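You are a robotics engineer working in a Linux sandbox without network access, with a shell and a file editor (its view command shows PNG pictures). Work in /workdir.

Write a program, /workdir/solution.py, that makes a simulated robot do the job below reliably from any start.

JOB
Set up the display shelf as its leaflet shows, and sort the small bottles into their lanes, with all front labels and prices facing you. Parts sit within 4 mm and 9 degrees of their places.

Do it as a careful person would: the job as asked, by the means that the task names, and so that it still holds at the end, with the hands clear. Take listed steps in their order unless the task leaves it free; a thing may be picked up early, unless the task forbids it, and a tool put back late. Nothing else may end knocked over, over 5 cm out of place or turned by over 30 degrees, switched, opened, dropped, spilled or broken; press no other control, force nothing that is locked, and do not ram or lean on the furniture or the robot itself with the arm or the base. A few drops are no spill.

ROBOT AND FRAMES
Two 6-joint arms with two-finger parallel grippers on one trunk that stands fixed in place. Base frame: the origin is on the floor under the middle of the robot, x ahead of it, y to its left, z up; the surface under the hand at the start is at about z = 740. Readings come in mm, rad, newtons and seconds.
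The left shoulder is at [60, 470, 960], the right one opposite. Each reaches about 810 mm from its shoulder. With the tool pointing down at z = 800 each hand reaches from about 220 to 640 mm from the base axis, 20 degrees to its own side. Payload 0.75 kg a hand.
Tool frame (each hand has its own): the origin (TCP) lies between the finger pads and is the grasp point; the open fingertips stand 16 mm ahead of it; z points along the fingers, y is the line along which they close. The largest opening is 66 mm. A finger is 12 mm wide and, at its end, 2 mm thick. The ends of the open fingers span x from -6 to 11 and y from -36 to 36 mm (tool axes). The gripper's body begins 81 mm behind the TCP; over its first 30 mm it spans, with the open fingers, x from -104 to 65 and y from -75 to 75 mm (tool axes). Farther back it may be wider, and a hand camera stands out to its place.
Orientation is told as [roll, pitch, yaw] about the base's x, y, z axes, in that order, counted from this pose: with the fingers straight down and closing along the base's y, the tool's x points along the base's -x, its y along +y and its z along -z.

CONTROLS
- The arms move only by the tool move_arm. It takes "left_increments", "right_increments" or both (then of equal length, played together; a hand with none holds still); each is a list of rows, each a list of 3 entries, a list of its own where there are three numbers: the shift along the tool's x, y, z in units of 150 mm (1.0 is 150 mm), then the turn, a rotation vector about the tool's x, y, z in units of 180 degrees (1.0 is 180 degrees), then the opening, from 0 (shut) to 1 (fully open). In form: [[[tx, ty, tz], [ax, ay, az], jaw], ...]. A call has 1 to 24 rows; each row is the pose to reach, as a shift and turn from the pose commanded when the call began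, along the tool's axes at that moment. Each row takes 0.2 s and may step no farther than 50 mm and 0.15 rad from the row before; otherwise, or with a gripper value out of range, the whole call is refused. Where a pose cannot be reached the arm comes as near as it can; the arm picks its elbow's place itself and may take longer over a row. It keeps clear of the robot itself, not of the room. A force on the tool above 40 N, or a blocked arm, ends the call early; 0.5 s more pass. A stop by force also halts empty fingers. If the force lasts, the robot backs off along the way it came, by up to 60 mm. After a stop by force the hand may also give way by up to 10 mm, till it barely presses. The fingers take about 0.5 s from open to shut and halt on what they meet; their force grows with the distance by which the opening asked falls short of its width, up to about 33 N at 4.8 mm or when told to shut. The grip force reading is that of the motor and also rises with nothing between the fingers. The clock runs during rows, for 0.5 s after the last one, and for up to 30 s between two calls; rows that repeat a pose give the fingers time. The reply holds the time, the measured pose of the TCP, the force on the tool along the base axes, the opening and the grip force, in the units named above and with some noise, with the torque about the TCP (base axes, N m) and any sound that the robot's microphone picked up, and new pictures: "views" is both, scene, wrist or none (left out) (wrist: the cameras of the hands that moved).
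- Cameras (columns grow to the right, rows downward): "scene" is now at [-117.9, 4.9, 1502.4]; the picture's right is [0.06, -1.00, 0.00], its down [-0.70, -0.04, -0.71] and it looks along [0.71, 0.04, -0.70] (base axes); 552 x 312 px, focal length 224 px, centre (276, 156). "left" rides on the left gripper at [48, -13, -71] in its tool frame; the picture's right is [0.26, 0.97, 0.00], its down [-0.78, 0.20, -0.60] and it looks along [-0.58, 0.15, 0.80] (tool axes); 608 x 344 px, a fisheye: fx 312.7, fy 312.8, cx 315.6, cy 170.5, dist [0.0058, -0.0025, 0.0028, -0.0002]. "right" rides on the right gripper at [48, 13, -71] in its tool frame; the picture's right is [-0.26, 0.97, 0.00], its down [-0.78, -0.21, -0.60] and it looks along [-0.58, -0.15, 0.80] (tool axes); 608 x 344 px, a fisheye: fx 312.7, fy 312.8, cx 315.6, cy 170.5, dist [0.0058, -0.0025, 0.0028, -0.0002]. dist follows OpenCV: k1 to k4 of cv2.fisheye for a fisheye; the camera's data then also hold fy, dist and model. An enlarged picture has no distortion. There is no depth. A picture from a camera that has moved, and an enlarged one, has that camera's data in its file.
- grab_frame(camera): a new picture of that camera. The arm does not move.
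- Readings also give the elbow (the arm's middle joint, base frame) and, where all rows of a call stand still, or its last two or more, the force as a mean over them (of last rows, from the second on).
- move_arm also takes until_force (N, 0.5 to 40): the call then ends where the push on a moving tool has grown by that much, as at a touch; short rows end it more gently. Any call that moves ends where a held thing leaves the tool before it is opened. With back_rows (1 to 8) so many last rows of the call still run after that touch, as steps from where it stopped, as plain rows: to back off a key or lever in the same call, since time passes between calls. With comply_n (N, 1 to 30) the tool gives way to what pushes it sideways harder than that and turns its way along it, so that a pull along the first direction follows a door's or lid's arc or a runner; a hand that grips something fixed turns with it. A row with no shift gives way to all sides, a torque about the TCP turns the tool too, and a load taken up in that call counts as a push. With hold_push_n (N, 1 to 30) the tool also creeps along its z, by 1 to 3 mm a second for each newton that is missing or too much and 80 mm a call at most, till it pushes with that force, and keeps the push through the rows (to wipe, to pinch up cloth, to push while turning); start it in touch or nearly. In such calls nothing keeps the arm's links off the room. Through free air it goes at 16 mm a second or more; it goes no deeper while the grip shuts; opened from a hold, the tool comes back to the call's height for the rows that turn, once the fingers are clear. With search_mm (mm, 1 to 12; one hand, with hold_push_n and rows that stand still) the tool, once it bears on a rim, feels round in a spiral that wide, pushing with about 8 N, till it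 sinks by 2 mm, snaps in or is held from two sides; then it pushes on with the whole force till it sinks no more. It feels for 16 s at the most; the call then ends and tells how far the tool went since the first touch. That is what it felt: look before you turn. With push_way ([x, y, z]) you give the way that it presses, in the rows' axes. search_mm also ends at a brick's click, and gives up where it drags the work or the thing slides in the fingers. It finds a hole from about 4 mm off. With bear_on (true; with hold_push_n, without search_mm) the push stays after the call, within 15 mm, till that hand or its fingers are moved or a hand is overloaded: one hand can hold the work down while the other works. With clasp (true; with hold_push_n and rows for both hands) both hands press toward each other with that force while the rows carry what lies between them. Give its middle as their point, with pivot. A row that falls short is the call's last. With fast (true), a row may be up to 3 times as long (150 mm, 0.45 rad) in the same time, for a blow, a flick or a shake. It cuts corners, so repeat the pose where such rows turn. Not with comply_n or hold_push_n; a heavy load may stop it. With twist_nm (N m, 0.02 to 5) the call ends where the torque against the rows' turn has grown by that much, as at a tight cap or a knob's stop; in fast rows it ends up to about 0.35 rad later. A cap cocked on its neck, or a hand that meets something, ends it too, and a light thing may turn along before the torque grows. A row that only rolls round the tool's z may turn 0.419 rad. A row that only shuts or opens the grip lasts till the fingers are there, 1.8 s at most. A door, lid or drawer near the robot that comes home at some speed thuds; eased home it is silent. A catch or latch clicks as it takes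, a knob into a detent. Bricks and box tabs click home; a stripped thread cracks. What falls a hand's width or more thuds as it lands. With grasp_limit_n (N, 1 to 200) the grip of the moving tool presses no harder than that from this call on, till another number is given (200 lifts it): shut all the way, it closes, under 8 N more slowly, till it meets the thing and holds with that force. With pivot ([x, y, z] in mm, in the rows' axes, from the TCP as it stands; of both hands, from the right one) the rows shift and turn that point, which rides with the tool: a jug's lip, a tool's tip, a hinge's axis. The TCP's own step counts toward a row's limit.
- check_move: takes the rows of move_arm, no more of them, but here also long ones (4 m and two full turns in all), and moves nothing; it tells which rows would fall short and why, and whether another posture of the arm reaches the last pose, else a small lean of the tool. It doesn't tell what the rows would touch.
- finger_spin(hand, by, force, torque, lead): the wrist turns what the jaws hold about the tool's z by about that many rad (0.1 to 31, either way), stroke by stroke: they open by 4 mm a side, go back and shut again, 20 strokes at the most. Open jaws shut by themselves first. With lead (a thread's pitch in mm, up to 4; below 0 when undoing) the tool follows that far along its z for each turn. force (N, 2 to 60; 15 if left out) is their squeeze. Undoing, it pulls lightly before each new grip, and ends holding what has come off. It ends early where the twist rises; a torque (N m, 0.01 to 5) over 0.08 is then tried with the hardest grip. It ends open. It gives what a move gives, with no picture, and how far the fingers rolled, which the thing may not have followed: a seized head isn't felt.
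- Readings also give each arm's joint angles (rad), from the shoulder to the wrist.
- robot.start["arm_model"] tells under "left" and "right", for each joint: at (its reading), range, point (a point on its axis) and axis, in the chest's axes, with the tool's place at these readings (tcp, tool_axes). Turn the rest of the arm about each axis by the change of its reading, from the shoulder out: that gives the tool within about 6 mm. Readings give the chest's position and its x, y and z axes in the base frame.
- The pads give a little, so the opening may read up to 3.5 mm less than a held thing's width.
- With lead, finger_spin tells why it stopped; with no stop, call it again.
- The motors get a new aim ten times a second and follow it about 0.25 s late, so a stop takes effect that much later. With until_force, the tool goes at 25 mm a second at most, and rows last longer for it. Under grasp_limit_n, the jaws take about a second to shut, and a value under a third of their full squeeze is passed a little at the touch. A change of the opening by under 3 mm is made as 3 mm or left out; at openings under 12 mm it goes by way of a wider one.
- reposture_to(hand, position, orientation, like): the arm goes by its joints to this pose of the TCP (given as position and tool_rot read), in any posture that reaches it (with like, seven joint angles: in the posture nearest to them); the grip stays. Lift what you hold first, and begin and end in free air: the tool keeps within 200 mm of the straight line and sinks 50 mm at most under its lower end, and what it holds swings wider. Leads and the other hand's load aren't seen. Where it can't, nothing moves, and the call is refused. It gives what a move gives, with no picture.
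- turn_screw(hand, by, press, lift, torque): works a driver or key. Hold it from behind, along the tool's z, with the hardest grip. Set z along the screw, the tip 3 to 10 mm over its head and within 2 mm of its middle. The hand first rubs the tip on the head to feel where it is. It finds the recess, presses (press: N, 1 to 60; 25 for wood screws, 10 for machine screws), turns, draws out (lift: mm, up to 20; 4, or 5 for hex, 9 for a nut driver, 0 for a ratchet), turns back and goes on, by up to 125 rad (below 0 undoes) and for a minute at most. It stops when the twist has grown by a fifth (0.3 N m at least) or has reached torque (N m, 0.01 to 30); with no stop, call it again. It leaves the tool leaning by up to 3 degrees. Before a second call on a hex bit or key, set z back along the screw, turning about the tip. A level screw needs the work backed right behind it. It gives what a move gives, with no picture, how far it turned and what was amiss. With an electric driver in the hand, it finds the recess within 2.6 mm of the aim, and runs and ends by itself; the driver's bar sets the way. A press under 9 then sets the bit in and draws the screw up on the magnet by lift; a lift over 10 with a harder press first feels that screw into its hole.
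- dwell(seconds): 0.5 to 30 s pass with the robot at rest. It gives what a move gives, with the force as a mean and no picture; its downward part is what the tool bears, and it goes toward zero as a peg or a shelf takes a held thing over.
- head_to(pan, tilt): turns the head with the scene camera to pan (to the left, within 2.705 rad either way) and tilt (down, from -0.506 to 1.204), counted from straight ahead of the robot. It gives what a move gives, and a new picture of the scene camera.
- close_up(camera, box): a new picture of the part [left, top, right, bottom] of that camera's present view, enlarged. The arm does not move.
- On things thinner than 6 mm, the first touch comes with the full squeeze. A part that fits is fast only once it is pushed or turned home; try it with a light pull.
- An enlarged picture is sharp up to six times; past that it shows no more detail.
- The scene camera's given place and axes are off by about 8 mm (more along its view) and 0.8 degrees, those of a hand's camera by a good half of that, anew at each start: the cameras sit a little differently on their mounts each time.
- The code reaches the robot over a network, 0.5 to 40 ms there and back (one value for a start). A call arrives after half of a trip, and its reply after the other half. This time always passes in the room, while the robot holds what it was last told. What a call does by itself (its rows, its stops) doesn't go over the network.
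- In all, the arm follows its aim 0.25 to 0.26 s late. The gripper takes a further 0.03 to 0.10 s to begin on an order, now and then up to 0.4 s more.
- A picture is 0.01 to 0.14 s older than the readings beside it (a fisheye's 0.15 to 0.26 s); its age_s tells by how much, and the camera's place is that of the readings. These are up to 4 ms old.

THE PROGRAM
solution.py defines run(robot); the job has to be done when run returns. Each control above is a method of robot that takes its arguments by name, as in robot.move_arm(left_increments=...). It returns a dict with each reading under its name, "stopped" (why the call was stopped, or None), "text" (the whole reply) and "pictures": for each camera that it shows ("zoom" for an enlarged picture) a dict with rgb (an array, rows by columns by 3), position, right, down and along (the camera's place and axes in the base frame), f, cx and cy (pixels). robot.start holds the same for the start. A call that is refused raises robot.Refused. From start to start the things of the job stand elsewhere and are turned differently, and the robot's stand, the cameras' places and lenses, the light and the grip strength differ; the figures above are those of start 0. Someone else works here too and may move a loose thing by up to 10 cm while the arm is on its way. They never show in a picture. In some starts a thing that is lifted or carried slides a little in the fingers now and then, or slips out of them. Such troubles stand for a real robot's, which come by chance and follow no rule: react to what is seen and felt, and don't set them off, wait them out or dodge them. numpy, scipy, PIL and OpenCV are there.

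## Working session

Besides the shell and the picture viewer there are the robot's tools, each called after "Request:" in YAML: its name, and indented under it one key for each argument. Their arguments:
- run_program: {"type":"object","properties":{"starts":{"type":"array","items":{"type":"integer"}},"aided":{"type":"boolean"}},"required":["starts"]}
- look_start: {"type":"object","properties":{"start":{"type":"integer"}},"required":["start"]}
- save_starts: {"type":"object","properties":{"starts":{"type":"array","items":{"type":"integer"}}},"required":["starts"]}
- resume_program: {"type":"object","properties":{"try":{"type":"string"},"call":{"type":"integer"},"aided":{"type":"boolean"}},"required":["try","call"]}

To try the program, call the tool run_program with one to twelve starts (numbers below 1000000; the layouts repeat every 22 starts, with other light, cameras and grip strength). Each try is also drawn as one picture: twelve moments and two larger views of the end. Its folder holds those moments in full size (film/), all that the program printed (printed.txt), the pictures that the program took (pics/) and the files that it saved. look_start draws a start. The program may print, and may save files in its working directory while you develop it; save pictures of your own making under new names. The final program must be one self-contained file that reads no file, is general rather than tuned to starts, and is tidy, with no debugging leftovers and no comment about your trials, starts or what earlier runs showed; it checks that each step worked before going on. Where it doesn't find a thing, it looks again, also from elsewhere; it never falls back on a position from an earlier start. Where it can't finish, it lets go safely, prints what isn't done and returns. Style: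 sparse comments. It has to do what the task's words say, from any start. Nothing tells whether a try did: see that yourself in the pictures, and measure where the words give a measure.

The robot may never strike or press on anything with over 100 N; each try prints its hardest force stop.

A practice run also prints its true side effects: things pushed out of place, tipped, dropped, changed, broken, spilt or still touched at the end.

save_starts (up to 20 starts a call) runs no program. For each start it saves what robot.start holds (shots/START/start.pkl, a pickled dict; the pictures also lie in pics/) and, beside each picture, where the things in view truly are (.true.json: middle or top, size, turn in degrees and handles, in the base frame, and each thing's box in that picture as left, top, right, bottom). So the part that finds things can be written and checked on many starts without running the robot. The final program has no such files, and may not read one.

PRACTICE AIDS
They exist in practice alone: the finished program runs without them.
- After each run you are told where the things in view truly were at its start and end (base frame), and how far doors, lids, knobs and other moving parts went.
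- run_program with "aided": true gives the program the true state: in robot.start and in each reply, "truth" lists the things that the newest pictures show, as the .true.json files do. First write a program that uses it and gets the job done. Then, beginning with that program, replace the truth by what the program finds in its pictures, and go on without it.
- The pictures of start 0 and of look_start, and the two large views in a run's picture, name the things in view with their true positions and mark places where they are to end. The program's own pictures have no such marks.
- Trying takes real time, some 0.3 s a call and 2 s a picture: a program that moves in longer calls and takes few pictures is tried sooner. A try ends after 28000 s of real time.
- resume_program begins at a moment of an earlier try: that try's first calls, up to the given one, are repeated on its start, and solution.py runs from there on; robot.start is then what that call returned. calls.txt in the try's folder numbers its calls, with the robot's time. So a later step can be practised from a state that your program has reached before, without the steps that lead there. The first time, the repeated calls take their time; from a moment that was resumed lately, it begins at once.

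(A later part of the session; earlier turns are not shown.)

```bash
cd /workdir; cat src/c_vision.py; cat src/b_models.py
```

```text
# ---------------------------------------------------------------- fitting models to pictures

def log_colour(rgb):
    return np.log(rgb + np.float32(14))


class Shot:
    """An enlarged picture, and the frame of the camera that took it."""

    def __init__(self, picture, camera):
        self.rgb = np.asarray(picture["rgb"], np.float32)
        self.f, self.centre = picture["f"], np.array([picture["cx"], picture["cy"]]) - 0.5
        self.size = np.array(self.rgb.shape[1::-1])
        self.camera, self.smooth = camera, cv2.GaussianBlur(self.rgb, (0, 0), 0.7)

    def pixels(self, points):
        return points[..., :2] / np.maximum(points[..., 2:], 1.0) * self.f + self.centre

    def inside(self, pixels, margin=3):
        return ((pixels > margin) & (pixels < self.size - 1 - margin)).all(-1)

    def colours(self, pixels, image=None):
        image, flat = self.rgb if image is None else image, np.float32(pixels).reshape(1, -1, 2)
        found = [cv2.remap(image, flat[:, first:first + 30000], None, cv2.INTER_LINEAR, borderMode=cv2.BORDER_REPLICATE)
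                 for first in range(0, flat.shape[1], 30000)]
        return np.hstack(found).reshape(*pixels.shape[:-1], 3)

    def cast(self, pixels, bodies):
        """What the models show at these pixels: depth, colour (nan if unknown) and the body's index."""
        eye = self.camera.T
        rays = np.c_[(pixels - self.centre) / self.f, np.ones(len(pixels))]
        depth = (TABLE_Z - 3 - eye[2, 3]) / np.minimum(rays @ eye[2, :3], -0.01)
        on_table = (np.abs(apply(eye, rays * depth[:, None])[:, :2] - (470, 60)) < (310, 540)).all(1)
        colour = np.where(on_table[:, None], np.array(WOOD, float), np.nan)
        owner = np.full(len(pixels), -1)
        u, v = pixels.T
        for index, (shape, T) in enumerate(bodies):
            seen = inv(eye) @ T
            boxes = apply(seen, shape.boxes)
            flat = self.pixels(boxes)
            low, high = flat.min(1), flat.max(1)
            near = boxes[..., 2].min(1) < 1
            low[near], high[near] = -1e5, 1e5
            shown = np.flatnonzero((boxes[..., 2].max(1) > 1) & (high > 0).all(1) & (low < self.size).all(1))
            origin = inv(seen)[:3, 3]
            for k in shown:
                at = np.flatnonzero((u > low[k, 0]) & (u < high[k, 0]) & (v > low[k, 1]) & (v < high[k, 1]))
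                if not len(at):
                    continue
                normals, offsets, paint = shape.solids[k]
                slope = rays[at] @ (seen[:3, :3] @ normals.T) + 1e-12
                reach = (offsets - normals @ origin) / slope
                entries = np.where(slope < 0, reach, -1e9)
                entry = entries.max(1)
                hit = (entry < np.where(slope > 0, reach, 1e9).min(1)) & (entry > 12) & (entry < depth[at])
                at = at[hit]
                depth[at], owner[at] = entry[hit], index
                colour[at] = np.nan if paint is None else paint
                if shape.patches:
                    colour[at] = shape.printed(origin + rays[at] @ seen[:3, :3] * depth[at, None], paint)
                rise = (normals @ T[2, :3])[entries[hit].argmax(1)]
                colour[at] *= (0.64 + np.maximum(0.36 * rise, 0.2 * rise))[:, None]
        return depth, colour, owner

    def surface(self, bodies):
        """Points of the first body, in its own axes, that show clear of its outline, and their log colours."""
        shape, T = bodies[0]
        seen = inv(self.camera.T) @ T
        box = self.pixels(apply(seen, shape.corners)).clip(0, self.size - 1)
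        step, scale = np.ptp(box, axis=0).max() / 120 + 0.01, self.f / norm(seen[:3, 3])
        grid = np.stack(np.meshgrid(*(np.arange(a, b + step, step) for a, b in zip(box.min(0), box.max(0)))), -1)
        depth, _, owner = (a.reshape(*grid.shape[:2], -1) for a in self.cast(grid.reshape(-1, 2), bodies))
        shown = distance_transform_edt(np.pad(owner[..., 0] == 0, 1))[1:-1, 1:-1] * step > 2 * scale
        points = apply(inv(seen), np.dstack([(grid - self.centre) / self.f * depth, depth]))
        colours = self.colours(grid, cv2.GaussianBlur(self.rgb, (0, 0), max(0.6 * scale, 0.5)))
        return points[shown], log_colour(colours[shown])


class Outline:
    """Points on the visible edges of some bodies, with the change of colour expected across each."""

    def __init__(self, shot, targets, bodies, gap=5.0, most=900):
        self.shot, self.bodies, parts = shot, bodies, []
        self.shades = np.unique(np.float32([-1, 1]) * min(shape.shading for shape, _ in targets))[:, None, None]
        for index, (shape, T) in enumerate(targets):
            seen = inv(shot.camera.T) @ T
            ends, faces = apply(seen, shape.edges[:, :2]), shape.edges[:, 2:] @ seen[:3, :3].T
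            facing = (faces * ends.mean(1, keepdims=True)).sum(2) < 0
            ends = ends[((facing[:, 0] != facing[:, 1]) | (shape.creases & facing[:, 0])) & (ends[..., 2].max(1) > 15)]
            length = np.minimum(norm(np.diff(shot.pixels(ends), axis=1)[:, 0], axis=1), 900)
            count = np.where(length > 2 * gap, 2 * (length / 2 / gap) ** 0.7, length / gap)
            count = np.diff(np.floor(np.r_[0, np.cumsum(count)])).astype(int)
            edge = np.repeat(np.arange(len(ends)), count)
            share = (np.arange(len(edge)) - (np.cumsum(count) - count)[edge] + 0.7) / (count[edge] + 0.4)
            along = ends[edge, 1] - ends[edge, 0]
            parts.append(np.c_[ends[edge, 0] + along * share[:, None], unit(along), np.full(len(edge), index)])
        rows = np.vstack(parts)
        rows = rows[(rows[:, 2] > 15) & shot.inside(shot.pixels(rows[:, :3]))]
        rows = rows[np.random.default_rng(0).permutation(len(rows))[:3 * most]]
        self.points, self.target = rows[:, :3], rows[:, 6].astype(int)
        self.pixels = shot.pixels(self.points)
        self.normals = unit(shot.pixels(self.points + rows[:, 3:6]) - self.pixels) @ [[0, 1], [-1, 0]]
        self.change, nearest = self.expected(0.8, slice(None))
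        depth = self.points[:, 2]
        keep = np.flatnonzero((norm(self.change, axis=1) > 0.22) & (nearest > depth - 5 - 6 * depth / shot.f))[:most]
        for field in ("points", "target", "pixels", "normals", "change"):
            setattr(self, field, getattr(self, field)[keep])

    def expected(self, width, some):
        pixels, sides = np.tile(self.pixels[some], (2, 1)), np.vstack([self.normals[some], -self.normals[some]])
        depth, colour, _ = self.shot.cast(pixels + sides * width, self.bodies)
        unknown = np.isnan(colour[:, 0])
        if unknown.any():
            colour[unknown] = self.shot.colours((pixels + sides * (width + 8))[unknown], self.shot.smooth)
        tone = log_colour(colour).reshape(2, -1, 3)
        return (tone[0] - tone[1]) * ~unknown.reshape(2, -1, 1).all(0), depth.reshape(2, -1).min(0)

    def motion(self, twists):
        """The points' shifts in the camera's axes for each direction of the state."""
        own = twists[self.target]
        return own[:, :3] + np.cross(own[:, 3:], self.points[:, :, None], axis=1)

    def across(self, motion):
        """The same, as pixels across the edges."""
        rays = self.points[:, :2] / self.points[:, 2:]
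        flat = (motion[:, :2] - rays[:, :, None] * motion[:, 2:]) * (self.shot.f / self.points[:, 2, None, None])
        return (flat * self.normals[:, :, None]).sum(1)

    def search(self, motion):
        """Coarse-to-fine random search of the prior; gives some good, distinct states."""
        rng, some = np.random.default_rng(1), slice(0, 260)
        across = self.across(motion)
        power = across.T @ across / len(across)
        width = np.clip(np.sqrt(np.trace(power)) / 2.5, 1.5, 20)
        states = rng.normal(size=(2500 if width > 3 else 600, len(power))) * 1.2
        states[0] = 0
        tone = log_colour(self.shot.rgb)
        points, motion = self.points[some].astype(np.float32), motion[some].astype(np.float32)
        while True:
            image = cv2.GaussianBlur(tone, (0, 0), width * 0.5)
            change = self.expected(width, some)[0] if width > 1.5 else self.change[some]
            gauge = (change / (norm(change, axis=1, keepdims=True) ** 2 + 0.1)).astype(np.float32)
            side = self.normals[some] * width
            scatter = np.linalg.cholesky(inv(2 * np.eye(len(power)) + power / (0.6 * width) ** 2))
            for scale in (1.0, 0.6, 0.6):
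                shifts = (states.astype(np.float32) @ motion.reshape(-1, len(power)).T).reshape(len(states), -1, 3)
                pixels = self.shot.pixels(points + shifts)
                step = self.shot.colours(pixels + side, image) - self.shot.colours(pixels - side, image)
                match = np.tanh(2 * np.einsum("knc,nc->kn", step, gauge)).sum(1)
                score = match / max((norm(change, axis=1) > 0.2).sum(), 30) - 0.003 * (states ** 2).sum(1)
                best = distinct(states[np.argsort(-score)[:200]], power, 0.5 * width, 24)
                parents = best[(len(best) * rng.random(500) ** 2).astype(int)]
                states = np.vstack([best, parents + scale * rng.normal(size=parents.shape) @ scatter.T])
            if width <= 1.5:
                return distinct(best, power, 1.5, 4)
            width = max(width / 2, 1.5)

    def measure(self, pixels, reach):
        """The offset across each edge, from these pixels to the picture's edge, and how clear that is."""
        steps = np.arange(-reach - 2, reach + 2.01, 0.5)
        strip = self.shot.colours(pixels[:, None] + self.normals[:, None] * steps[:, None], self.shot.smooth)
        changes = self.change + self.shades
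        lines = (strip * (unit(changes) / (strip.mean(1) + 14))[:, :, None]).sum(3)
        slope = (lines[..., 4:] - lines[..., :-4]).max(0)
        left, mid, right = slope[:, :-2], slope[:, 1:-1], slope[:, 2:]
        clarity = np.clip((mid - 0.025) / (0.22 * norm(changes, axis=2).min(0).clip(0.22, 1.5)[:, None]), 0, None)
        merit = np.where((mid >= left) & (mid > right), clarity / (1 + clarity), 0)
        merit *= np.exp(-0.5 * (steps[3:-3] / reach) ** 2)
        at = np.arange(len(pixels)), merit.argmax(1)
        fine = 0.25 * (right[at] - left[at]) / np.maximum(2 * mid[at] - left[at] - right[at], 1e-6)
        weight = np.minimum(clarity[at], 1) * (merit[at] > 0.15) * self.shot.inside(pixels)
        return steps[3:-3][at[1]] + np.clip(fine, -0.25, 0.25), weight

    def refine(self, motion, state, prior, slack, reaches):
        """Robust least squares from a state; gives it, its information and each point's agreement."""
        across = self.across(motion)
        noise = np.hypot(0.35, slack[self.target] * self.shot.f / self.points[:, 2])
        worth = np.minimum(40 / np.bincount(self.target)[self.target], 0.35) / noise ** 2
        for reach in reaches:
            offset, weight = self.measure(self.shot.pixels(self.points + motion @ state), reach)
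            aim = offset + across @ state
            for tolerance in (reach, reach / 2, reach / 4):
                agree = weight / (1 + ((aim - across @ state) / np.maximum(tolerance, 2 * noise)) ** 2) ** 2
                weighted = across.T * agree * worth
                information = np.eye(len(state)) + weighted @ across
                state = np.linalg.solve(information, weighted @ aim + prior)
        return state, information, weight * np.exp(-0.5 * ((aim - across @ state) / (0.6 + 1.5 * noise)) ** 2)


def distinct(states, power, gap, most):
    spots = states @ np.linalg.cholesky(power + 1e-9 * np.eye(len(power)))
    free, chosen = np.ones(len(states), bool), []
    while free.any() and len(chosen) < most:
        chosen.append(free.argmax())
        free &= norm(spots - spots[chosen[-1]], axis=1) > gap
    return states[chosen]


def fit(shot, things, bodies, least):
    """Fits things to a picture and, if that share of their edges agrees, takes it into the estimate.

    bodies() lists all that may show. Gives the share that agrees, less a toll for a surprising fit,
    or None if too little is in view.
    """
    belief, camera = shot.camera.belief, shot.camera
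    scale = np.array([1, 1, 1, 200, 200, 200])[:, None]
    rows = np.array([adjoint(inv(camera.T)) @ (thing.jacobian() - camera.jacobian()) for thing in things])
    basis = belief.basis(np.vstack(rows * scale))
    twists, slack = rows @ basis, np.array([thing.shape.slack for thing in things])
    before = [frame.local for frame in belief.frames]
    total, share = np.zeros(basis.shape[1]), None
    for lap in range(3):
        outline = Outline(shot, [(thing.shape, thing.T) for thing in things], bodies())
        if len(outline.points) < 14 or not len(total):
            share = None
            break
        motion = outline.motion(twists)
        starts = [0 * total] + ([] if lap else list(outline.search(motion)))
        tries = [outline.refine(motion, start, -total, slack, (3, 2) if lap else (4, 2.5)) for start in starts]
        step, information, agree = max(tries, key=lambda t: t[2].mean() - 0.003 * ((t[0] + total) ** 2).sum())
        belief.shift(basis @ step)
        total, share = total + step, agree.mean()
        if lap and np.abs(outline.across(motion) @ step).mean() < 0.5:
            break
    if share is not None and share >= least:
        belief.cov -= basis @ (np.eye(len(total)) - inv(information)) @ basis.T
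    else:
        for frame, local in zip(belief.frames, before):
            frame.local = local
    return share and share - np.clip(0.003 * (total @ total - len(total)), 0, 0.15)


def unshaded(values, points, level=0.0):
    """Values at points of a surface, less their mean and their smooth trend; level keeps some of the mean."""
    trends = np.c_[np.ones(len(points)), (points - points.mean(0)) / 20]
    return values - values @ trends @ inv(trends.T @ trends + len(points) * np.diag([level, 0.1, 0.1, 0.1])) @ trends.T


def colour_misfit(shape, points, tone):
    low = points[:, 2] < 118
    if low.sum() < 30:
        return 0.3
    misses = tone[low] - log_colour(shape.printed(points[low], shape.lofts[0][1]))
    misses += (unshaded(misses.mean(1), points[low], 0.03) - misses.mean(1))[:, None]
    return np.log1p((misses ** 2).mean(1) / 0.1).mean()


def label_odds(shape, points, tone, turns):
    """How likely each further turn of a round bottle is, by the lettering round it."""
    band = (points[:, 2] > shape.patches[0][2] + 2.5) & (points[:, 2] < shape.patches[0][3] - 3)
    points, cells = points[band], len(np.unique(points[band] // 5, axis=0))
    if cells < 15:
        return np.ones(len(turns))
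    seen = unshaded(tone[band].mean(1), points)
    wanted = [log_colour(shape.printed(apply(about("z", -turn), points), BLACK)).mean(1) for turn in turns]
    wanted = unshaded(np.array(wanted), points)
    gain = np.clip(wanted @ seen / ((wanted ** 2).sum(1) + 1e-9), 0.6, 1.4)
    misfits = ((seen - gain[:, None] * wanted) ** 2).mean(1) + 0.002
    return (misfits.min() / misfits) ** (cells / 6)


# ---------------------------------------------------------------- models of the things
# A thing's own axes: origin under its middle, front toward -x, y to the left, z up.
# The shelf's origin lies on the table under the middle of the guard's slot.

WOOD, CARD, SLATE, WHITE = (150, 116, 86), (146, 112, 80), (84, 92, 106), (228, 224, 222)
GREY, GLASS, RED, BLACK, INK = (150, 150, 152), (196, 200, 206), (196, 44, 42), (4, 4, 4), (70, 70, 76)
TEAL, AMBER, MINT, SOOT = (20, 120, 130), (225, 150, 20), (180, 220, 200), (62, 70, 64)
CREAM, STEEL, PURPLE, GREEN, BROWN = (240, 212, 175), (80, 92, 94), (135, 80, 190), (105, 130, 55), (85, 62, 48)

LANE, DECK, STAND_FLOOR, TRAY_FLOOR, SLOT_DEPTH = 78.0, 16.6, 8.1, 4.0, 12.0
LANES = LANE * np.array([1.5, 0.5, -0.5, -1.5])
TICKET_X, DIVIDER_X, BOTTLE_XS = -25.0, 86.8, (134.7, 86.8, 38.9)
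PADS, TIPS = np.array([3.6, 0, 7]), np.array([3.6, 0, 16])  # the middles of the finger pads and tips, in tool axes
DOWN = about("y", np.pi)


def pocket(x, y, width, length, floor, colour):
    """A slot along y with a lead-in; width and length are halves of its inside."""
    top, wall, bevel = floor + SLOT_DEPTH - 0.1, 3.15, 1.25
    return moved(paired("x", block(width, width + wall, -length - wall, length + wall, floor, top, colour,
                                   (bevel, 0, 0, 0, 3)))
                 + paired("y", block(-width, width, length, length + wall, floor, top, colour, (0, 0, bevel, 0, 3))),
                 x, y)


def shelf_shape():
    lofts = [block(-34.6, 173.3, -167.4, 167.4, 1.1, DECK, SLATE),
             block(168.1, 171.6, -154.1, 154.1, DECK, 51.1, SLATE)]
    lofts += paired("y", block(9.2, 171.6, 154.1, 157.8, DECK, 51.1, SLATE),
                    block(-2.5, 2.5, 162.0, 166.2, DECK, 42.5, WHITE, (0, 0, 1.85, 0, 3)),
                    *paired("x", block(2.5, 9.1, 154.0, 166.2, DECK, 42.5, WHITE, (1.85, 0, 0, 0, 3))))
    lofts += paired("x", block(2.5, 5.65, -154.0, 154.0, DECK, 24.5, WHITE, (1.4, 0, 0, 0, 2.5)))
    for y in LANES:
        lofts += pocket(TICKET_X, y, 2.45, 32.55, DECK, WHITE)
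        right, left = (-154.1 if y < -LANE else y - 36.55), (154.1 if y > LANE else y + 36.55)
        bevel = (0, 0, 1.4 * (y > -LANE), 1.4 * (y < LANE), 2.5)
        lofts += [block(x0, x1, right, left, DECK, 28.5, WHITE, bevel) for x0, x1 in ((6.1, 15.1), (158.8, 168.1))]
    return Shape(*lofts)


def stand_shape(depth, width, kinds, slots):
    lofts = [block(-depth, depth, -width, width, 0, STAND_FLOOR, GREY)]
    for x, y in slots:
        lofts += pocket(x, y, 3.0, kinds[0].shape.high[1] + 1, STAND_FLOOR, GREY)
    return Shape(*lofts, slack=0.3)


def tray_shape(depth=81.0, width=134.0, height=24.0):
    return Shape(block(-depth, depth, -width, width, 0, TRAY_FLOOR, CARD),
                 *paired("x", block(depth - 3, depth, -width, width, 0, height, CARD)),
                 *paired("y", block(-depth, depth, width - 3, width, 0, height, CARD)), slack=1.0)


def leaflet_shape():
    """The page with its plan of the lanes and its top row of drawings."""
    drawing = [[(x, y, z) for y, z in ((196, 208), (174, 240), (104, 224), (122, 194))] for x in (-0.2, 0)]
    lofts = [block(0, 2, -210, 210, 0, 297, WHITE), block(-0.2, 0, -155, -46, 12, 80, INK), (drawing, INK)]
    for y in (-100, -200.5, -301):
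        lofts += moved([(drawing, GREY)], 0, y)
    return Shape(*((apply(LEAFLET_PAGE, rings), colour) for rings, colour in lofts), slack=1.5)


def slab(length, height, low_radius, top_radius, colour):
    outline = []
    for k, radius in enumerate((low_radius, low_radius, top_radius, top_radius)):
        y, z = (length / 2 - radius) * (1, -1, -1, 1)[k], (radius, height - radius)[k > 1]
        for angle in -np.pi / 2 * (k + np.linspace(0, 1, 2 + int(radius ** 0.6))):
            outline.append((y + radius * np.cos(angle), z + radius * np.sin(angle)))
    return [[(x, y, z) for y, z in outline] for x in (-2, 2)], colour


def turned(colour, *sections):
    """A loft through sections: (z, radius) or (z, half depth, half width, y of the middle, squareness)."""
    angles = np.arange(20) * np.pi / 10
    rings = []
    for z, depth, *rest in sections:
        width, middle, power = rest or (depth, 0, 2)
        x, y = np.cos(angles), np.sin(angles)
        size = (np.abs(x) ** power + np.abs(y) ** power) ** (-1 / power)
        rings.append(np.c_[depth * x * size, middle + width * y * size, np.full(len(x), z)])
    return rings, colour


@functools.lru_cache(maxsize=64)
def finger_shape(opening):
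    y = opening / 2
    tip, waist = rect(-1.4, 8.7, y - 0.1, y + 0.9, 15.8), rect(-16.0, 17.05, y + 3.9, y + 20.05, -26.05)
    root = [waist, rect(-27, 32, y + 6, y + 26, -44), rect(-29, 34, y + 7, y + 30, -54),
            rect(-22, 28, y + 7, y + 30, -76)]
    return Shape(*paired("y", ([tip, waist], BLACK), (root, None)))


PALM = Shape(block(-24, 26, -78, 78, -102, -74), block(-36, 36, -36, 36, -225, -102), block(36, 66, -28, 28, -100, -66),
             ([rect(-116, -58, -24, 24, -102), rect(-116, -30, -24, 24, -124), rect(-80, -30, -24, 24, -148)], None))
LINK = Shape(block(-45, 45, -40, 40, -35, 335))
PLATFORM = Shape(block(-60, 180, -760, 760, 0, 92, INK), *paired("y", block(-10, 130, 400, 540, 92, 200)), slack=2.0)
SHELF, TRAY = shelf_shape(), tray_shape()
LEAFLET_PAGE = pose(z=6) @ about("y", 28.5 * DEG)
PLAN_LANES, PLAN_ROWS = (-62.5, -88, -113.5, -139), (36, 51.5, 67)
LEAFLET = leaflet_shape()


@dataclass(eq=False)
class Kind:
    """A sort of part: how it looks, the hand's poses for taking it, and the holds that these end in."""
    name: str
    shape: Shape
    grasps: np.ndarray
    holds: np.ndarray
    costs: np.ndarray
    thickness: float
    mass: float
    reversible: bool = False
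    cap: np.ndarray = None
    origin: tuple = (0, 0)

    @property
    def flat(self):
        return self.cap is None

    @property
    def round(self):
        return abs(self.shape.high[0] - self.shape.high[1]) < 1


def plate(name, outline, mass, offsets, depths, most_lean=12, reversible=False):
    """Plates are pinched from the top edge. A hand that leans out of their plane first tips them in their slot."""
    shape, grasps, holds, costs = Shape(outline, slack=0.25, shading=0.6), [], [], []
    leans = [(lean, pose(z=6) @ about("y", np.clip(lean, -9, 9) * DEG) @ pose(z=-6), lean - np.clip(lean, -9, 9))
             for lean in range(-most_lean, most_lean + 1, 3)]
    for offset, depth, tilt, spin in itertools.product(offsets, depths, range(-70, 71, 10), (-90, 90)):
        spot = pose(0, offset, shape.high[2] - depth)
        tool = about("x", tilt * DEG) @ about("z", spin * DEG) @ DOWN @ pose(*-PADS)
        for lean, tipped, rest in leans:
            grasps.append(tipped @ spot @ about("y", rest * DEG) @ tool)
            holds.append(spot @ tool)
            costs.append(norm([offset / 70, tilt / 55, lean / 8]) ** 2 + abs(lean) / 8 + (max(depths) - depth) / 6)
    return Kind(name, shape, np.array(grasps), np.array(holds), np.array(costs), 4.0, mass, reversible)


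def cap_grasps(cap, turns):
    return pose(*cap) @ [about("z", spin * DEG) @ about("y", -tilt * DEG) for spin, tilt in turns] @ DOWN @ pose(*-PADS)


def bottle(name, origin, cap, thickness, lofts, labels, lettering, spins=range(0, 360, 15)):
    """Bottles are held by the cap, with the tool spun round it and tilted. The origin is told from the middle."""
    turns = np.array(list(itertools.product(spins, (-35, -20, 0, 15, 28, 38, 46, 54, 62, 70))))
    grasps = cap_grasps(cap, turns)
    shape = Shape(*lofts, labels=labels, lettering=lettering, slack=0.4, shading=0.3)
    return Kind(name, shape, grasps, grasps, (turns[:, 1] / 50) ** 2, thickness, 0.22, False, np.array(cap), origin)


DIVIDER = plate("divider", slab(160, 55, 2, 14.5, RED), 0.04, (-50, -25, 0, 25, 50), (12, 24), reversible=True)
GUARD = plate("front guard", slab(322, 40, 0.5, 0.5, GLASS), 0.06, (-132, *range(-112, 113, 28), 132), (10, 15), 24,
              reversible=True)
TICKETS = [plate(name + " ticket", slab(64, 46, 0.5, 0.5, colour), 0.015, (-18, 0, 18), (11, 18))
           for name, colour in (("toilet cleaner", (35, 115, 120)), ("bathroom cleaner", (205, 140, 40)),
                                ("bleach", (150, 205, 155)), ("floor cleaner", (225, 212, 188)))]
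STANDS = {"divider stand": (44.8, 95.3, [DIVIDER] * 3, [(-34, 0), (0, 0), (34, 0)]),
          "ticket stand": (44.6, 94.9, TICKETS, list(itertools.product((-24, 24), (-48, 48)))),
          "guard stand": (25.0, 174.4, [GUARD], [(0, 0)])}
```

```bash
cd /workdir; cat dev/scat.py; cat dev/scatter.py; cat dev/slipplate.py; sed -n 1,276p src/a_geom.py
```

```text
from fromsnap import *
def mosaic(run,ids):
    S=[load(run,i)[0] for i in ids]; f=S[0].f
    lo=np.min([-s.centre*f/s.f for s in S],0); hi=np.max([(s.size-s.centre)*f/s.f for s in S],0)
    size=(hi-lo).astype(int); J=np.full((size[1],size[0],3),np.nan,np.float32)
    for s in S:
        k=f/s.f; P=cv2.warpAffine(s.rgb,np.c_[np.eye(2)*k,-lo-s.centre*k],tuple(size),borderValue=3*[np.nan])
        both=np.isfinite(J+P); J=np.where(np.isnan(J),P*(J[both].sum()+1)/(P[both].sum()+1),J)
    return np.nan_to_num(J),f,-lo
def case(run):
    o=pickle.load(open(f'/workdir/runs/{run}/scatter.pkl','rb')); job=from_snap(run,o['view']); s=job.site
    v,d=load(run,o['view']); s.camera.reset(d['cam'],spread(.2,.2,.2,.02,.02,.02)); v.camera=s.camera; s.lenses['scene']=o['lens']
    J,f,c=mosaic(run,o['tiles']); L=o['lens']
    def close_up(cam,box):
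        box=np.round(box); k=552/(box[2]-box[0]); F=L['f']*k; C=(np.array([L['cx'],L['cy']])-box[:2])*k
        r=F/f; src=cv2.GaussianBlur(J,(0,0),0.4/r) if r<.8 else J
        return Shot(dict(rgb=cv2.warpAffine(src,np.c_[np.eye(2)*r,C-.5-c*r],(552,312)),f=F,cx=C[0],cy=C[1]),cam)
    s.close_up=close_up
    return job,v,o,(J,f,c)
if __name__=='__main__':
    ims=[]
    for run in sys.argv[1:]:
        job,v,o,(J,f,c)=case(run); print(run,J.shape,[(t['name'][:6],t['centre'],t['yaw'],t.get('tilt')) for t in o['truth'] if 'bottle' not in t['name'] and t.get('tilt',0)>2])
        for n in ('divider stand','ticket stand'):
            T=job.site.fixtures[n].T; p=apply(inv(v.camera.T),T[:3,3]*.85+.15*job.site.fixtures['shelf'].T[:3,3]); u=(p[:2]/p[2]*f+c)
            ims.append(cv2.getRectSubPix(J.astype(np.uint8),(480,330),tuple(map(float,u))))
    mont(ims,'/workdir/m.png',4)

def _scatter(job):
    site, h = job.site, job.handler
    h.clear_view(); site.search(site.overview())
    for arm in job.arms: h.calibrate(arm)
    job.steps = job.leaflet_steps(); rng = _T['rng']; lost = []
    for step in list(job.steps):
        if step.kind is DIVIDER and len(lost) == 2: continue
        _T['left'] = int(rng.integers(4, 19))
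        try: job.bring(step)
        except Trouble:
            arm = job.carrier()
            if not arm: continue
            p = arm.held; arm.held = None; site.parts.remove(p); lost.append((p.name, p.T))
            arm.robot.dwell(seconds=0.7); arm.go(pose(z=50) @ arm.hand.T, 0.5, free=False)
        job.steps.remove(step)
    h.rest(*job.arms); view = site.overview(); truth = _S['truth']
    corner, size = site.scene_box(np.array(list(itertools.product((280, 680), (-430, 620), (740, 800)))))
    tiles = [site.close_up(site.camera, np.r_[corner + (x, y), corner + (x + 92, y + 52)]) for x in np.arange(0, size[0] - 2, 90) for y in np.arange(10, size[1] - 30, 50)]
    out = dict(view=view.id, tiles=[t.id for t in tiles], truth=truth, lost=lost, hands=[], lens={k: v for k, v in site.lenses['scene'].items()})
    for arm, spot in zip(job.arms, (site.fixtures['divider stand'], site.fixtures['ticket stand'])):
        at = 0.7 * spot.T[:2, 3] + 0.3 * site.fixtures['shelf'].T[:2, 3]
        h.travel(arm, pose(*at, 950) @ DOWN); out['hands'].append(site.hand_look(arm).id)
    pickle.dump(out, open('scatter.pkl', 'wb'))
Job.run = _scatter

_steps = Job.leaflet_steps; _T = dict(n=0, rng=None, left=None)
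def _few(job):
    _T['rng'] = np.random.default_rng(int(abs(job.site.camera.T[0, 3]) * 1000))
    return [s for s in _steps(job) if s.stage in STAGES_DONE]
Job.leaflet_steps = _few
_do = Job.do
def _do2(job, step):
    _T.update(n=0, left=int(_T['rng'].integers(*ROWS)) if step.stage in STAGES_DROPPED and not hasattr(step, 'had') else None); step.had = True
    try: _do(job, step); dbg('PRINT Tr RESULT ok', step.kind.name)
    except Trouble as t:
        dbg('PRINT Tr RESULT FAILED', t)
        if job.carrier(): job.leave()
        job.steps.remove(step); STOCK.remove(step.kind); job.dropped.clear()
        for p in list(job.site.parts):
            if p.kind is step.kind and (p.fallen or p.crooked): job.site.parts.remove(p)
Job.do = _do2
_carry = Handler.carry
def _carry2(h, arm, seat):
    _T['n'] = 1
    try: return _carry(h, arm, seat)
    finally: _T['n'] = 0
Handler.carry = _carry2
_send = Arm.send
def _send2(arm, commands, **o):
    if not _T['n'] or _T['left'] is None: return _send(arm, commands, **o)
    if _T['left'] >= len(commands): _T['left'] -= len(commands); return _send(arm, commands, **o)
    k, _T['left'] = _T['left'], None
    rows = inv(arm.command) @ np.array(commands[:k + 3])
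    arm.call('move_arm', **{arm.side + '_increments': [[(s[:3, 3] / 150).tolist(), (turn_of(s) / np.pi).tolist(), 0.2 * (i >= k)] for i, s in enumerate(rows)]})
    arm.command = commands[:k + 3][-1]
    dbg('PRINT Tr DROP', arm.held.name, six(arm.held.T).round())
    raise Trouble('dropped')
Arm.send = _send2
def _truth(c, r, site, view, *a):
    if a and a[0]:
        dbg('PRINT Tr TRUTH', [(t['name'][:9], t['centre'], t['yaw'], t.get('tilt')) for t in _S['truth'] if 'bottle' not in t['name'] and t.get('tilt', 0) > 9])
        dbg('PRINT Tr FOUND', [(p.name[:9], true_err(p) or six(p.T).round()) for p in site.parts if p.crooked])
_wrap(Site, 'search', _truth)
_wrap(Handler, 'hand_over', None, lambda h, taker, part, grasp, offer: dbg('PICK HANDOVER', taker.side, six(offer).round(), grasp[:3, 3].round(), inv(part.local)[:3, 3].round()))
STAGES_DONE, STAGES_DROPPED, ROWS = ['divider', 'tickets'], ['divider', 'tickets'], (4, 20)
"""Sets up the display shelf: dividers, front guard, price tickets, then the bottles lane by lane.

Solid models of all things are fitted to the edges in enlarged pictures. The fits feed one joint
estimate of the things, the cameras and the arms' errors, on which every move is planned and checked.
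Units are mm and rad; poses are 4 x 4 matrices.
"""
import functools
import itertools
import time
from dataclasses import dataclass

import cv2
import numpy as np
from scipy.ndimage import distance_transform_edt
from scipy.optimize import linear_sum_assignment
from scipy.spatial.transform import Rotation

DEG = np.pi / 180
TABLE_Z = 740.0
inv = np.linalg.inv
norm = np.linalg.norm


class Trouble(Exception):
    """A step did not work."""


# ---------------------------------------------------------------- poses

def pose(x=0.0, y=0.0, z=0.0, turn=(0.0, 0.0, 0.0)):
    T = np.eye(4)
    T[:3, :3] = cv2.Rodrigues(np.array(turn, float))[0]
    T[:3, 3] = x, y, z
    return T


def about(axis, angle):
    return pose(turn=np.eye(3)["xyz".index(axis)] * angle)


def twist(d):
    return pose(*d[:3], turn=d[3:])


def turn_of(T):
    return Rotation.from_matrix(T[..., :3, :3]).as_rotvec()


def yaw_of(T):
    return np.arctan2(T[..., 1, 0] - T[..., 0, 1], T[..., 0, 0] + T[..., 1, 1])


def apply(T, points):
    return np.asarray(points) @ T[:3, :3].T + T[:3, 3]


def unit(v):
    return v / np.maximum(norm(v, axis=-1, keepdims=True), 1e-9)


def adjoint(T):
    A = np.zeros((6, 6))
    A[:3, :3] = A[3:, 3:] = T[:3, :3]
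    A[:3, 3:] = np.cross(T[:3, 3], T[:3, :3], axis=0)
    return A


def between(A, B, shares):
    poses, shares = np.tile(A, (len(shares), 1, 1)), np.c_[shares]
    poses[:, :3, :3] = A[:3, :3] @ Rotation.from_rotvec(shares * turn_of(inv(A) @ B)).as_matrix()
    poses[:, :3, 3] += shares * (B - A)[..., :3, 3]
    return poses


def lean_of(T):
    return np.arccos(np.clip(T[2, 2], -1, 1))


def upright(T):
    return pose(*T[:3, 3], turn=unit(np.cross(T[:3, 2], (0, 0, 1))) * lean_of(T)) @ pose(*-T[:3, 3]) @ T


def apart(A, B):
    """The distance and the angle between poses."""
    cosine = ((A[..., :3, :3] * B[..., :3, :3]).sum((-1, -2)) - 1) / 2
    return norm(A[..., :3, 3] - B[..., :3, 3], axis=-1), np.arccos(np.clip(cosine, -1, 1))


# ---------------------------------------------------------------- joint estimate

class Belief:
    """An error-state Kalman filter over a tree of frames."""

    def __init__(self):
        self.cov = np.zeros((0, 0))
        self.frames = []

    def add(self, frame, sigma):
        first = len(self.cov)
        self.cov = np.pad(self.cov, (0, len(sigma)))
        self.cov[first:, first:] = np.diag(np.square(sigma))
        self.frames.append(frame)
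        return slice(first, len(self.cov))

    def save(self):
        return self.cov.copy(), [(frame, frame.local, frame.parent) for frame in self.frames]

    def restore(self, saved):
        self.cov, self.frames = saved[0].copy(), [frame for frame, _, _ in saved[1]]
        for frame, local, parent in saved[1]:
            frame.local, frame.parent = local, parent

    def shift(self, step):
        for frame in self.frames:
            frame.nudge(step[frame.span])

    def basis(self, rows):
        """The state's directions, of unit prior variance, that these rows can tell apart."""
        cross = self.cov @ rows.T
        values, vectors = np.linalg.eigh(rows @ cross)
        keep = values > 1e-6
        return cross @ vectors[:, keep] / np.sqrt(values[keep])

    def observe(self, rows, misses, sigma):
        cross = self.cov @ rows.T
        gain = cross @ inv(rows @ cross + np.diag(np.square(sigma)))
        self.cov -= gain @ cross.T
        self.cov = (self.cov + self.cov.T) / 2
        self.shift(gain @ misses)


def spread(x, y, z, roll, pitch, yaw):
    """Standard deviations of a pose, from mm and degrees."""
    return np.array([x, y, z, roll * DEG, pitch * DEG, yaw * DEG])


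class Frame:
    """An uncertain pose, relative to a parent frame or to the room."""

    def __init__(self, belief, local, sigma, parent=None, shape=None, name=""):
        self.belief, self.local, self.parent, self.shape, self.name = belief, local, parent, shape, name
        self.span = belief.add(self, sigma)

    @property
    def T(self):
        return self.local if self.parent is None else self.parent.T @ self.local

    def jacobian(self):
        J = np.zeros((6, len(self.belief.cov))) if self.parent is None else self.parent.jacobian()
        J[:, self.span] += adjoint(self.T)
        return J

    def nudge(self, step):
        self.local = self.local @ twist(step)

    def loosen(self, sigma, centre=np.eye(4)):
        A = adjoint(centre)
        self.belief.cov[self.span, self.span] += A @ np.diag(np.square(sigma)) @ A.T

    def reset(self, local, sigma, parent=None):
        self.local, self.parent = local, parent
        self.belief.cov[self.span] = self.belief.cov[:, self.span] = 0
        self.loosen(sigma)

    def move(self, T):
        A, cov = adjoint(inv(T)), self.belief.cov
        self.local = self.local @ T
        cov[self.span] = A @ cov[self.span]
        cov[:, self.span] = cov[:, self.span] @ A.T

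    def rows_against(self, other):
        """How this frame's pose, relative to another and in its own axes, follows from the state."""
        return adjoint(inv(self.T)) @ (self.jacobian() - (0 if other is None else other.jacobian()))

    def pin(self, other, local, sigma):
        """Takes in that this frame stands at a pose relative to another, as a slot or a floor makes it."""
        miss = inv(self.T) @ (local if other is None else other.T @ local)
        self.belief.observe(self.rows_against(other), np.r_[miss[:3, 3], turn_of(miss)], sigma)


# ---------------------------------------------------------------- solids

class Shape:
    """Convex solids and their edges, lofted through stacks of polygons: (rings, colour) pairs.

    A loft without a colour is a rough one: it only hides what lies behind it. Labels have crisp edges and
    lettering has none; both are (from, to: degrees round from the front, low, high, colour). Slack is how
    far the real edges may be off, and shading how far the log brightness of its faces may.
    """

    def __init__(self, *lofts, labels=(), lettering=(), slack=0.15, shading=0.0):
        self.lofts, self.solids, self.patches = lofts, [], [*labels, *lettering]
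        self.slack, self.shading = slack, shading
        edges, painted, boxes = [], [], []
        for rings, colour in lofts:
            rings = np.array(rings, float)
            ahead, mid = np.roll(rings, -1, 1), rings.mean(1)
            lid = unit(np.cross(rings - mid[:, None], ahead - mid[:, None]).sum(1))
            sense = np.sign(lid[0] @ (mid[-1] - mid[0]))
            lid *= sense
            side = sense * unit(np.cross(ahead[1:] - rings[:-1], rings[1:] - ahead[:-1]))
            for k, normals in enumerate(side):
                corners = rings[k:k + 2].reshape(-1, 3)
                normals = np.vstack([normals, -lid[k], lid[k + 1]])
                self.solids.append((normals, (corners @ normals.T).max(0), colour))
                boxes.append(list(itertools.product(*zip(corners.min(0), corners.max(0)))))
            ends = np.ones_like(side[:1])
            faces = np.vstack([-lid[0] * ends, side, lid[-1] * ends])
            edges.append(np.vstack([np.stack([rings, ahead, faces[:-1], faces[1:]], 2),
                                    np.stack([rings[:-1], rings[1:], side, np.roll(side, 1, 1)], 2)]).reshape(-1, 4, 3))
            painted += [colour is not None] * len(edges[-1])
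        edges = np.vstack(edges)
        self.boxes = np.array(boxes)
        self.low, self.high = self.boxes.min((0, 1)), self.boxes.max((0, 1))
        self.corners = np.array(list(itertools.product(*zip(self.low, self.high))))
        most = max(len(offsets) for _, offsets, _ in self.solids)
        self.planes = np.stack([np.resize(np.c_[solid[:2]], (most, 4)) for solid in self.solids], 1)
        self.edges = np.vstack([edges[painted]] + [self.border(*label[:4]) for label in labels])
        self.creases = (self.edges[:, 2] * self.edges[:, 3]).sum(1) < 0.6
        self.creases[sum(painted):] = True

    def skin(self):
        """Points all over the surface."""
        points = []
        for rings, colour in self.lofts:
            rings, gap = np.array(rings, float), 14 if colour is None else 8
            rings = np.vstack([0 * rings[:1] + rings[0].mean(0), rings, 0 * rings[:1] + rings[-1].mean(0)])
            for lower, upper in zip(rings, rings[1:]):
                band = np.linspace(lower, upper, int(norm(upper - lower, axis=1).max() / gap) + 2).transpose(1, 0, 2)
                points += [np.linspace(a, b, int(norm(b - a, axis=1).max() / gap) + 1, endpoint=False).reshape(-1, 3)
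                           for a, b in zip(band, np.roll(band, -1, 0))]
        return np.unique(np.vstack(points).round(), axis=0)

    def border(self, first, last, low, high):
        bearings = np.linspace(first, last, (last - first) // 15 + 2) * DEG
        out = np.c_[-np.cos(bearings), -np.sin(bearings), 0 * bearings]
        out, hubs = np.vstack([out, out[::-1]]), np.repeat([(0, 0, low), (0, 0, high)], len(out), 0)
        probes = hubs + np.arange(0.1, 40, 0.2)[:, None, None] * out
        points = hubs + out * 0.2 * (self.distance(probes.reshape(-1, 3)) < 0).reshape(-1, len(out), 1).sum(0)
        return np.stack([points, np.roll(points, -1, 0), out, out], 1)

    def printed(self, points, ground):
        """The colours at points of the surface."""
        colours, bearing = np.tile(np.float32(ground), (len(points), 1)), np.arctan2(-points[:, 1], -points[:, 0]) / DEG
        for first, last, low, high, ink in self.patches:
            colours[((bearing - first) % 360 < last - first) & (points[:, 2] > low) & (points[:, 2] < high)] = ink
        return colours

    def distance(self, points):
        """How far the points are from the surface, at the least."""
        planes = self.planes.astype(np.float32)
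        return (planes[..., :3] @ points.T.astype(np.float32) - planes[..., 3:]).max(0).min(0)


def rect(x0, x1, y0, y1, z):
    return [(x0, y0, z), (x1, y0, z), (x1, y1, z), (x0, y1, z)]


def block(x0, x1, y0, y1, z0, z1, colour=None, bevel=None):
    """A box; bevel gives the top's insets on its four sides and the height of the slope."""
    if bevel is None:
        return [rect(x0, x1, y0, y1, z0), rect(x0, x1, y0, y1, z1)], colour
    a, b, c, d, height = bevel
    return [rect(x0, x1, y0, y1, z0), rect(x0, x1, y0, y1, z1 - height),
            rect(x0 + a, x1 - b, y0 + c, y1 - d, z1)], colour


def moved(lofts, x, y, z=0.0):
    return [(np.array(rings) + (x, y, z), colour) for rings, colour in lofts]


def paired(axis, *lofts):
    mirror = np.where(np.arange(3) == "xyz".index(axis), -1, 1)
    return list(lofts) + [(np.array(rings) * mirror, colour) for rings, colour in lofts]
```

```bash
cd /workdir; cp final058.py solution.py; cat dev/fromsnap.py; cat dev/snap.py | head -50; cat dev/debug.py | head -120
```

```text
from plansim import *
def from_snap(run,i):
    st=pickle.load(open('/workdir/shots/0/start.pkl','rb')); job=Job(Fake(st)); s=job.site; B=s.belief; Z=np.zeros(6)
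    d=pickle.load(open(f'/workdir/runs/{run}/snap/{i}.pkl','rb')); fr=[]
    for n,T in d['things']:
        if n in KINDS: s.parts.append(Part(B,KINDS[n],T,Z)); fr.append(s.parts[-1])
        else: s.fixtures[n]=Frame(B,T,Z,None,shape_of(n),n); fr.append(s.fixtures[n])
    for a,(side,T,w,_,held) in zip(s.arms,d['arms']):
        a.hand.q=d['q'][side][0]; a.hand.shape=finger_shape(w); a.width=w
        for _ in range(3): a.hand.pin(None,T,spread(.1,.1,.1,.02,.02,.02))
        if held is not None: p=a.held=fr[held]; p.origin=s.seat_under(p); p.reset(inv(a.hand.T)@p.T,Z,a.hand)
    s.order=[0,1,2,3]; s.bare=np.array(list(itertools.product(range(230,351,20),range(-300,301,20),[TABLE_Z])))
    job.steps=job.leaflet_steps()
    for st in job.steps: st.part=next((p for p in s.parts if p.kind is st.kind and st.met_by(p,4,8)),None)
    return job
from lib import *
KINDS={k.name:k for k in [DIVIDER,GUARD,*TICKETS,*BOTTLES]}
KINDS.update({k.name.split()[0]+' ticket':k for k in TICKETS})
def shape_of(n): return KINDS[n].shape if n in KINDS else stand_shape(*STANDS[n]) if n in STANDS else {'platform':PLATFORM,'shelf':SHELF,'leaflet':LEAFLET}.get(n,TRAY)
def load(run,i,B=None):
    d=pickle.load(open(f'/workdir/runs/{run}/snap/{i}.pkl','rb'));B=B or Belief()
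    s=Shot(dict(rgb=cv2.imread(f'/workdir/runs/{run}/snap/{i}.png')[...,::-1],f=d['f'],cx=d['centre'][0]+.5,cy=d['centre'][1]+.5),Frame(B,d['cam'],spread(.3,.3,.3,.05,.05,.05),name=d['name']))
    d['th']=[types.SimpleNamespace(name=n,T=T,shape=shape_of(n)) for n,T in d['things']]
    d['rob']=[]
    for side,T,w,bs,held in d['arms']: d['rob']+=[(finger_shape(w),T)]+([] if side==d['name'] else list(zip((PALM,LINK,LINK),bs)))
    return s,d
if __name__=='__main__':
    ims=[];sc=float(sys.argv[2])
    for a in sys.argv[3:]:
        s,d=load(sys.argv[1],int(a.rstrip('r')))
        ims.append(cv2.resize(s.rgb.astype(np.uint8),None,fx=sc,fy=sc,interpolation=cv2.INTER_AREA) if a[-1]=='r' else overlay(s,d['th'],[(t.shape,t.T) for t in d['th']]+d['rob'],sc))
    mont(ims,'/workdir/m.png',min(len(ims),max(1,int(1900/(608*sc)))))


# ================================================================ dev only
import pickle, traceback, os, sys
np.set_printoptions(suppress=True, precision=1, linewidth=200)
_LOG = open('log.txt', 'w', buffering=1); _S = dict(n=0, t=0., truth=[], shots=0, site=None, t0=time.time())
os.makedirs('snap', exist_ok=True)
def dbg(*a): print('[%d %.0f]' % (_S['n'], _S['t']), *a, file=_LOG)
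def lean_of(T): return np.arccos(np.clip(T[2, 2], -1, 1))
def six(T): return np.r_[T[:3, 3], turn_of(T) / DEG]
class Spy:
    def __init__(s, r): s.r, s.start, s.Refused = r, r.start, r.Refused
    def __getattr__(s, name):
        def call(**k):
            _S['n'] += 1
            r = getattr(s.r, name)(**k); _S['t'] = r.get('time', _S['t']); _S['last'] = r
            if r.get('truth'): _S['truth'] = r['truth']
            if r.get('stopped') or any(w in r['text'] for w in ('reach', 'sound', 'thud', 'heard')): dbg('TEXT', r['stopped'], [l for l in r['text'].split('\n') if not l.startswith(('left_', 'right_', 'chest', 'head', 'time'))])
            return r
        return call
def true_err(part):
    c = apply(part.T, (0, 0, part.shape.high[2] / 2)); w = part.name.split()
    ts = [t for t in _S['truth'] if w[0] in t['name'] and ('ticket' in t['name']) == ('ticket' in part.name)]
    if not ts: return ''
    t = min(ts, key=lambda t: norm(c - t['centre']))
    if norm(c - t['centre']) > 25: return ''
    return 'est-true %s yaw %.0f tilt %.0f/%s' % (c - t['centre'], (yaw_of(part.T) / DEG - t['yaw'] - 90 + 180) % 360 - 180, lean_of(part.T) / DEG, t.get('tilt'))
def _wrap(cls, name, after=None, before=None):
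    f = getattr(cls, name)
    def g(*a, **k):
        c = before(*a, **k) if before else None
        r = f(*a, **k)
        if after: after(c, r, *a, **k)
        return r
    setattr(cls, name, g)
def _snap(shot):
    s = _S['site']
    if s is None or not hasattr(shot, 'id'): return
    fr = list(s.fixtures.values()) + s.parts
    pickle.dump(dict(f=shot.f, centre=shot.centre, cam=shot.camera.T, name=shot.camera.name, things=[(t.name, t.T) for t in fr], truth=_S['truth'], q={a.side: (a.hand.q, a.way, a.camera.local, a.shoulder) for a in s.arms},
        arms=[(a.side, a.hand.T, a.width, [T for _, T in a.bodies()], fr.index(a.held) if a.held in fr else None) for a in s.arms]), open('snap/%d.pkl' % shot.id, 'wb'))
def _shot(c, shot, site, *a, **k):
    _S['site'] = site; shot.id = _S['n'] if shot.size[0] < 700 else 10000 + _S['n']
    cv2.imwrite('snap/%d.png' % shot.id, shot.rgb[..., ::-1].astype(np.uint8)); _snap(shot)
_wrap(Site, 'close_up', _shot); _wrap(Site, 'overview', _shot)
_fit = fit
def fit(shot, things, bodies, least, keep=True):
    A = inv(shot.camera.T) @ things[0].T; C = shot.camera.T; t = time.process_time()
    r = _fit(shot, things, bodies, least)
    d = six(inv(A) @ inv(shot.camera.T) @ things[0].T) if len(things) == 1 else six(inv(C) @ shot.camera.T)
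    if keep:
        dbg('   fit', shot.camera.name, things[0].name if len(things) == 1 else '%d things' % len(things), r and round(r, 2), *(['FAIL'] if r is None or r < least else [d]), true_err(things[0]) if isinstance(things[0], Part) else '', '%.1fs' % (time.process_time() - t))
        _snap(shot)
    return r
def _go(c, r, arm, goal, pace=1., free=True, **k):
    dbg('      go', arm.side, goal[:3, 3].round(), 'err', arm.hand.T[:3, 3] - goal[:3, 3], turn_of(arm.hand.T @ inv(goal)) / DEG, 'w', arm.width, '' if free else 'F%s' % _S['last'].get(arm.side + '_force'))
_wrap(Arm, 'go', _go)
_wrap(Arm, 'grip', lambda c, r, arm, o, *a, **k: dbg('   grip', arm.side, o, arm.width, _S['last'].get(arm.side + '_finger_force'), 'shift', six(inv(c) @ arm.hand.T)), lambda arm, *a, **k: arm.hand.T)
_wrap(Handler, 'pick', None, lambda job, arm, part, grasp, hold: dbg('PICK' + ' FALLEN' * bool(part.fallen), arm.side, part.name, six(part.T).round(), 'tool z', (part.T @ grasp)[:3, 2].round(2).tolist(), 'x', (part.T @ grasp)[:3, 0].round(2).tolist(), 'at', grasp[:3, 3].round(), 'room %.2f' % arm.solve((part.T @ grasp)[None])[1][0]))
_wrap(Handler, 'carry', None, lambda job, arm, seat: dbg('CARRY', arm.side, arm.held.name, six(seat.T).round()))
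_wrap(Handler, 'put', None, lambda job, arm, seat: dbg('  put'))
_wrap(Handler, 'look_at_held', lambda L, r, job, arm: (apart(L, arm.held.local)[0] > 4 or apart(L, arm.held.local)[1] > .05) and dbg('SLID', six(inv(L) @ arm.held.local)), lambda job, arm: arm.held.local)
_wrap(Handler, 'release', lambda p, r, job, arm, seat: dbg('DONE', p.name, six(inv(seat.T) @ p.T), true_err(p), 'wall %.0f cpu %.0f' % (time.time() - _S['t0'], time.process_time())),
      lambda job, arm, seat: dbg('   release', foot_error(arm.held, seat).ravel(), six(inv(seat.T) @ arm.held.T)[3:]) or arm.held)
_wrap(Handler, 'find_swung', lambda L, r, h, arm: dbg('SWUNG', six(inv(L) @ arm.held.local), 'lean %.0f' % (lean_of(arm.held.T) / DEG), 'pads', apply(inv(arm.held.local), PADS), true_err(arm.held)), lambda h, arm: arm.held.local)
_wrap(Handler, 'drag', lambda c, r, h, arm, part, *a: dbg('DRAGGED FALLEN', six(part.T).round(), true_err(part)), lambda h, arm, part, grasp, move: dbg('DRAG FALLEN', arm.side, part.name, six(part.T).round(), grasp[:3, 3].round(), 'to', six(move @ part.T).round()))
_wrap(Job, 'plan', lambda t, h, job, part, *a: dbg('  plan', part.name, h and round(h.cost, 1), '%.1fs' % (time.process_time() - t)), lambda *a: time.process_time())
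_wrap(Site, 'read_label', lambda y, r, s, shot, p: dbg('   label %.0f doubt %.0f' % ((yaw_of(p.T) - y) / DEG, p.doubt / DEG)), lambda s, shot, p: yaw_of(p.T))
_wrap(Site, 'search', lambda c, r, s, v, *a: dbg('SEARCH', v.id, r, len(s.fixtures), {k.name for k in STOCK if s.lacks(k)}, s.order))
def _rev(c, r, job):
    dbg('REVIEW', ' '.join('%s' % (s.part and '%.1f/%.0f' % min((apart(s.part.T @ pose(z=s.part.shape.high[2] / 2), e.T @ pose(z=s.part.shape.high[2] / 2))[0].round(1), apart(s.part.T, e.T)[1] / DEG) for e in both_ways(s.kind, [s.seat]))) for s in job.steps), 'shelf', six(job.site.fixtures['shelf'].T))
_wrap(Job, 'review', _rev)
_print = print
def print(*a, **k):
    if 'file' not in k: dbg('PRINT', *a)
    if 'file' in k or not str(a[0]).startswith('Trouble'): _print(*(str(x)[:2000 if k else 150] for x in a), **k)
_run = run
def run(robot):
    try: _run(Spy(robot))
    except Exception: dbg(traceback.format_exc()); _print(traceback.format_exc()[-400:])
```

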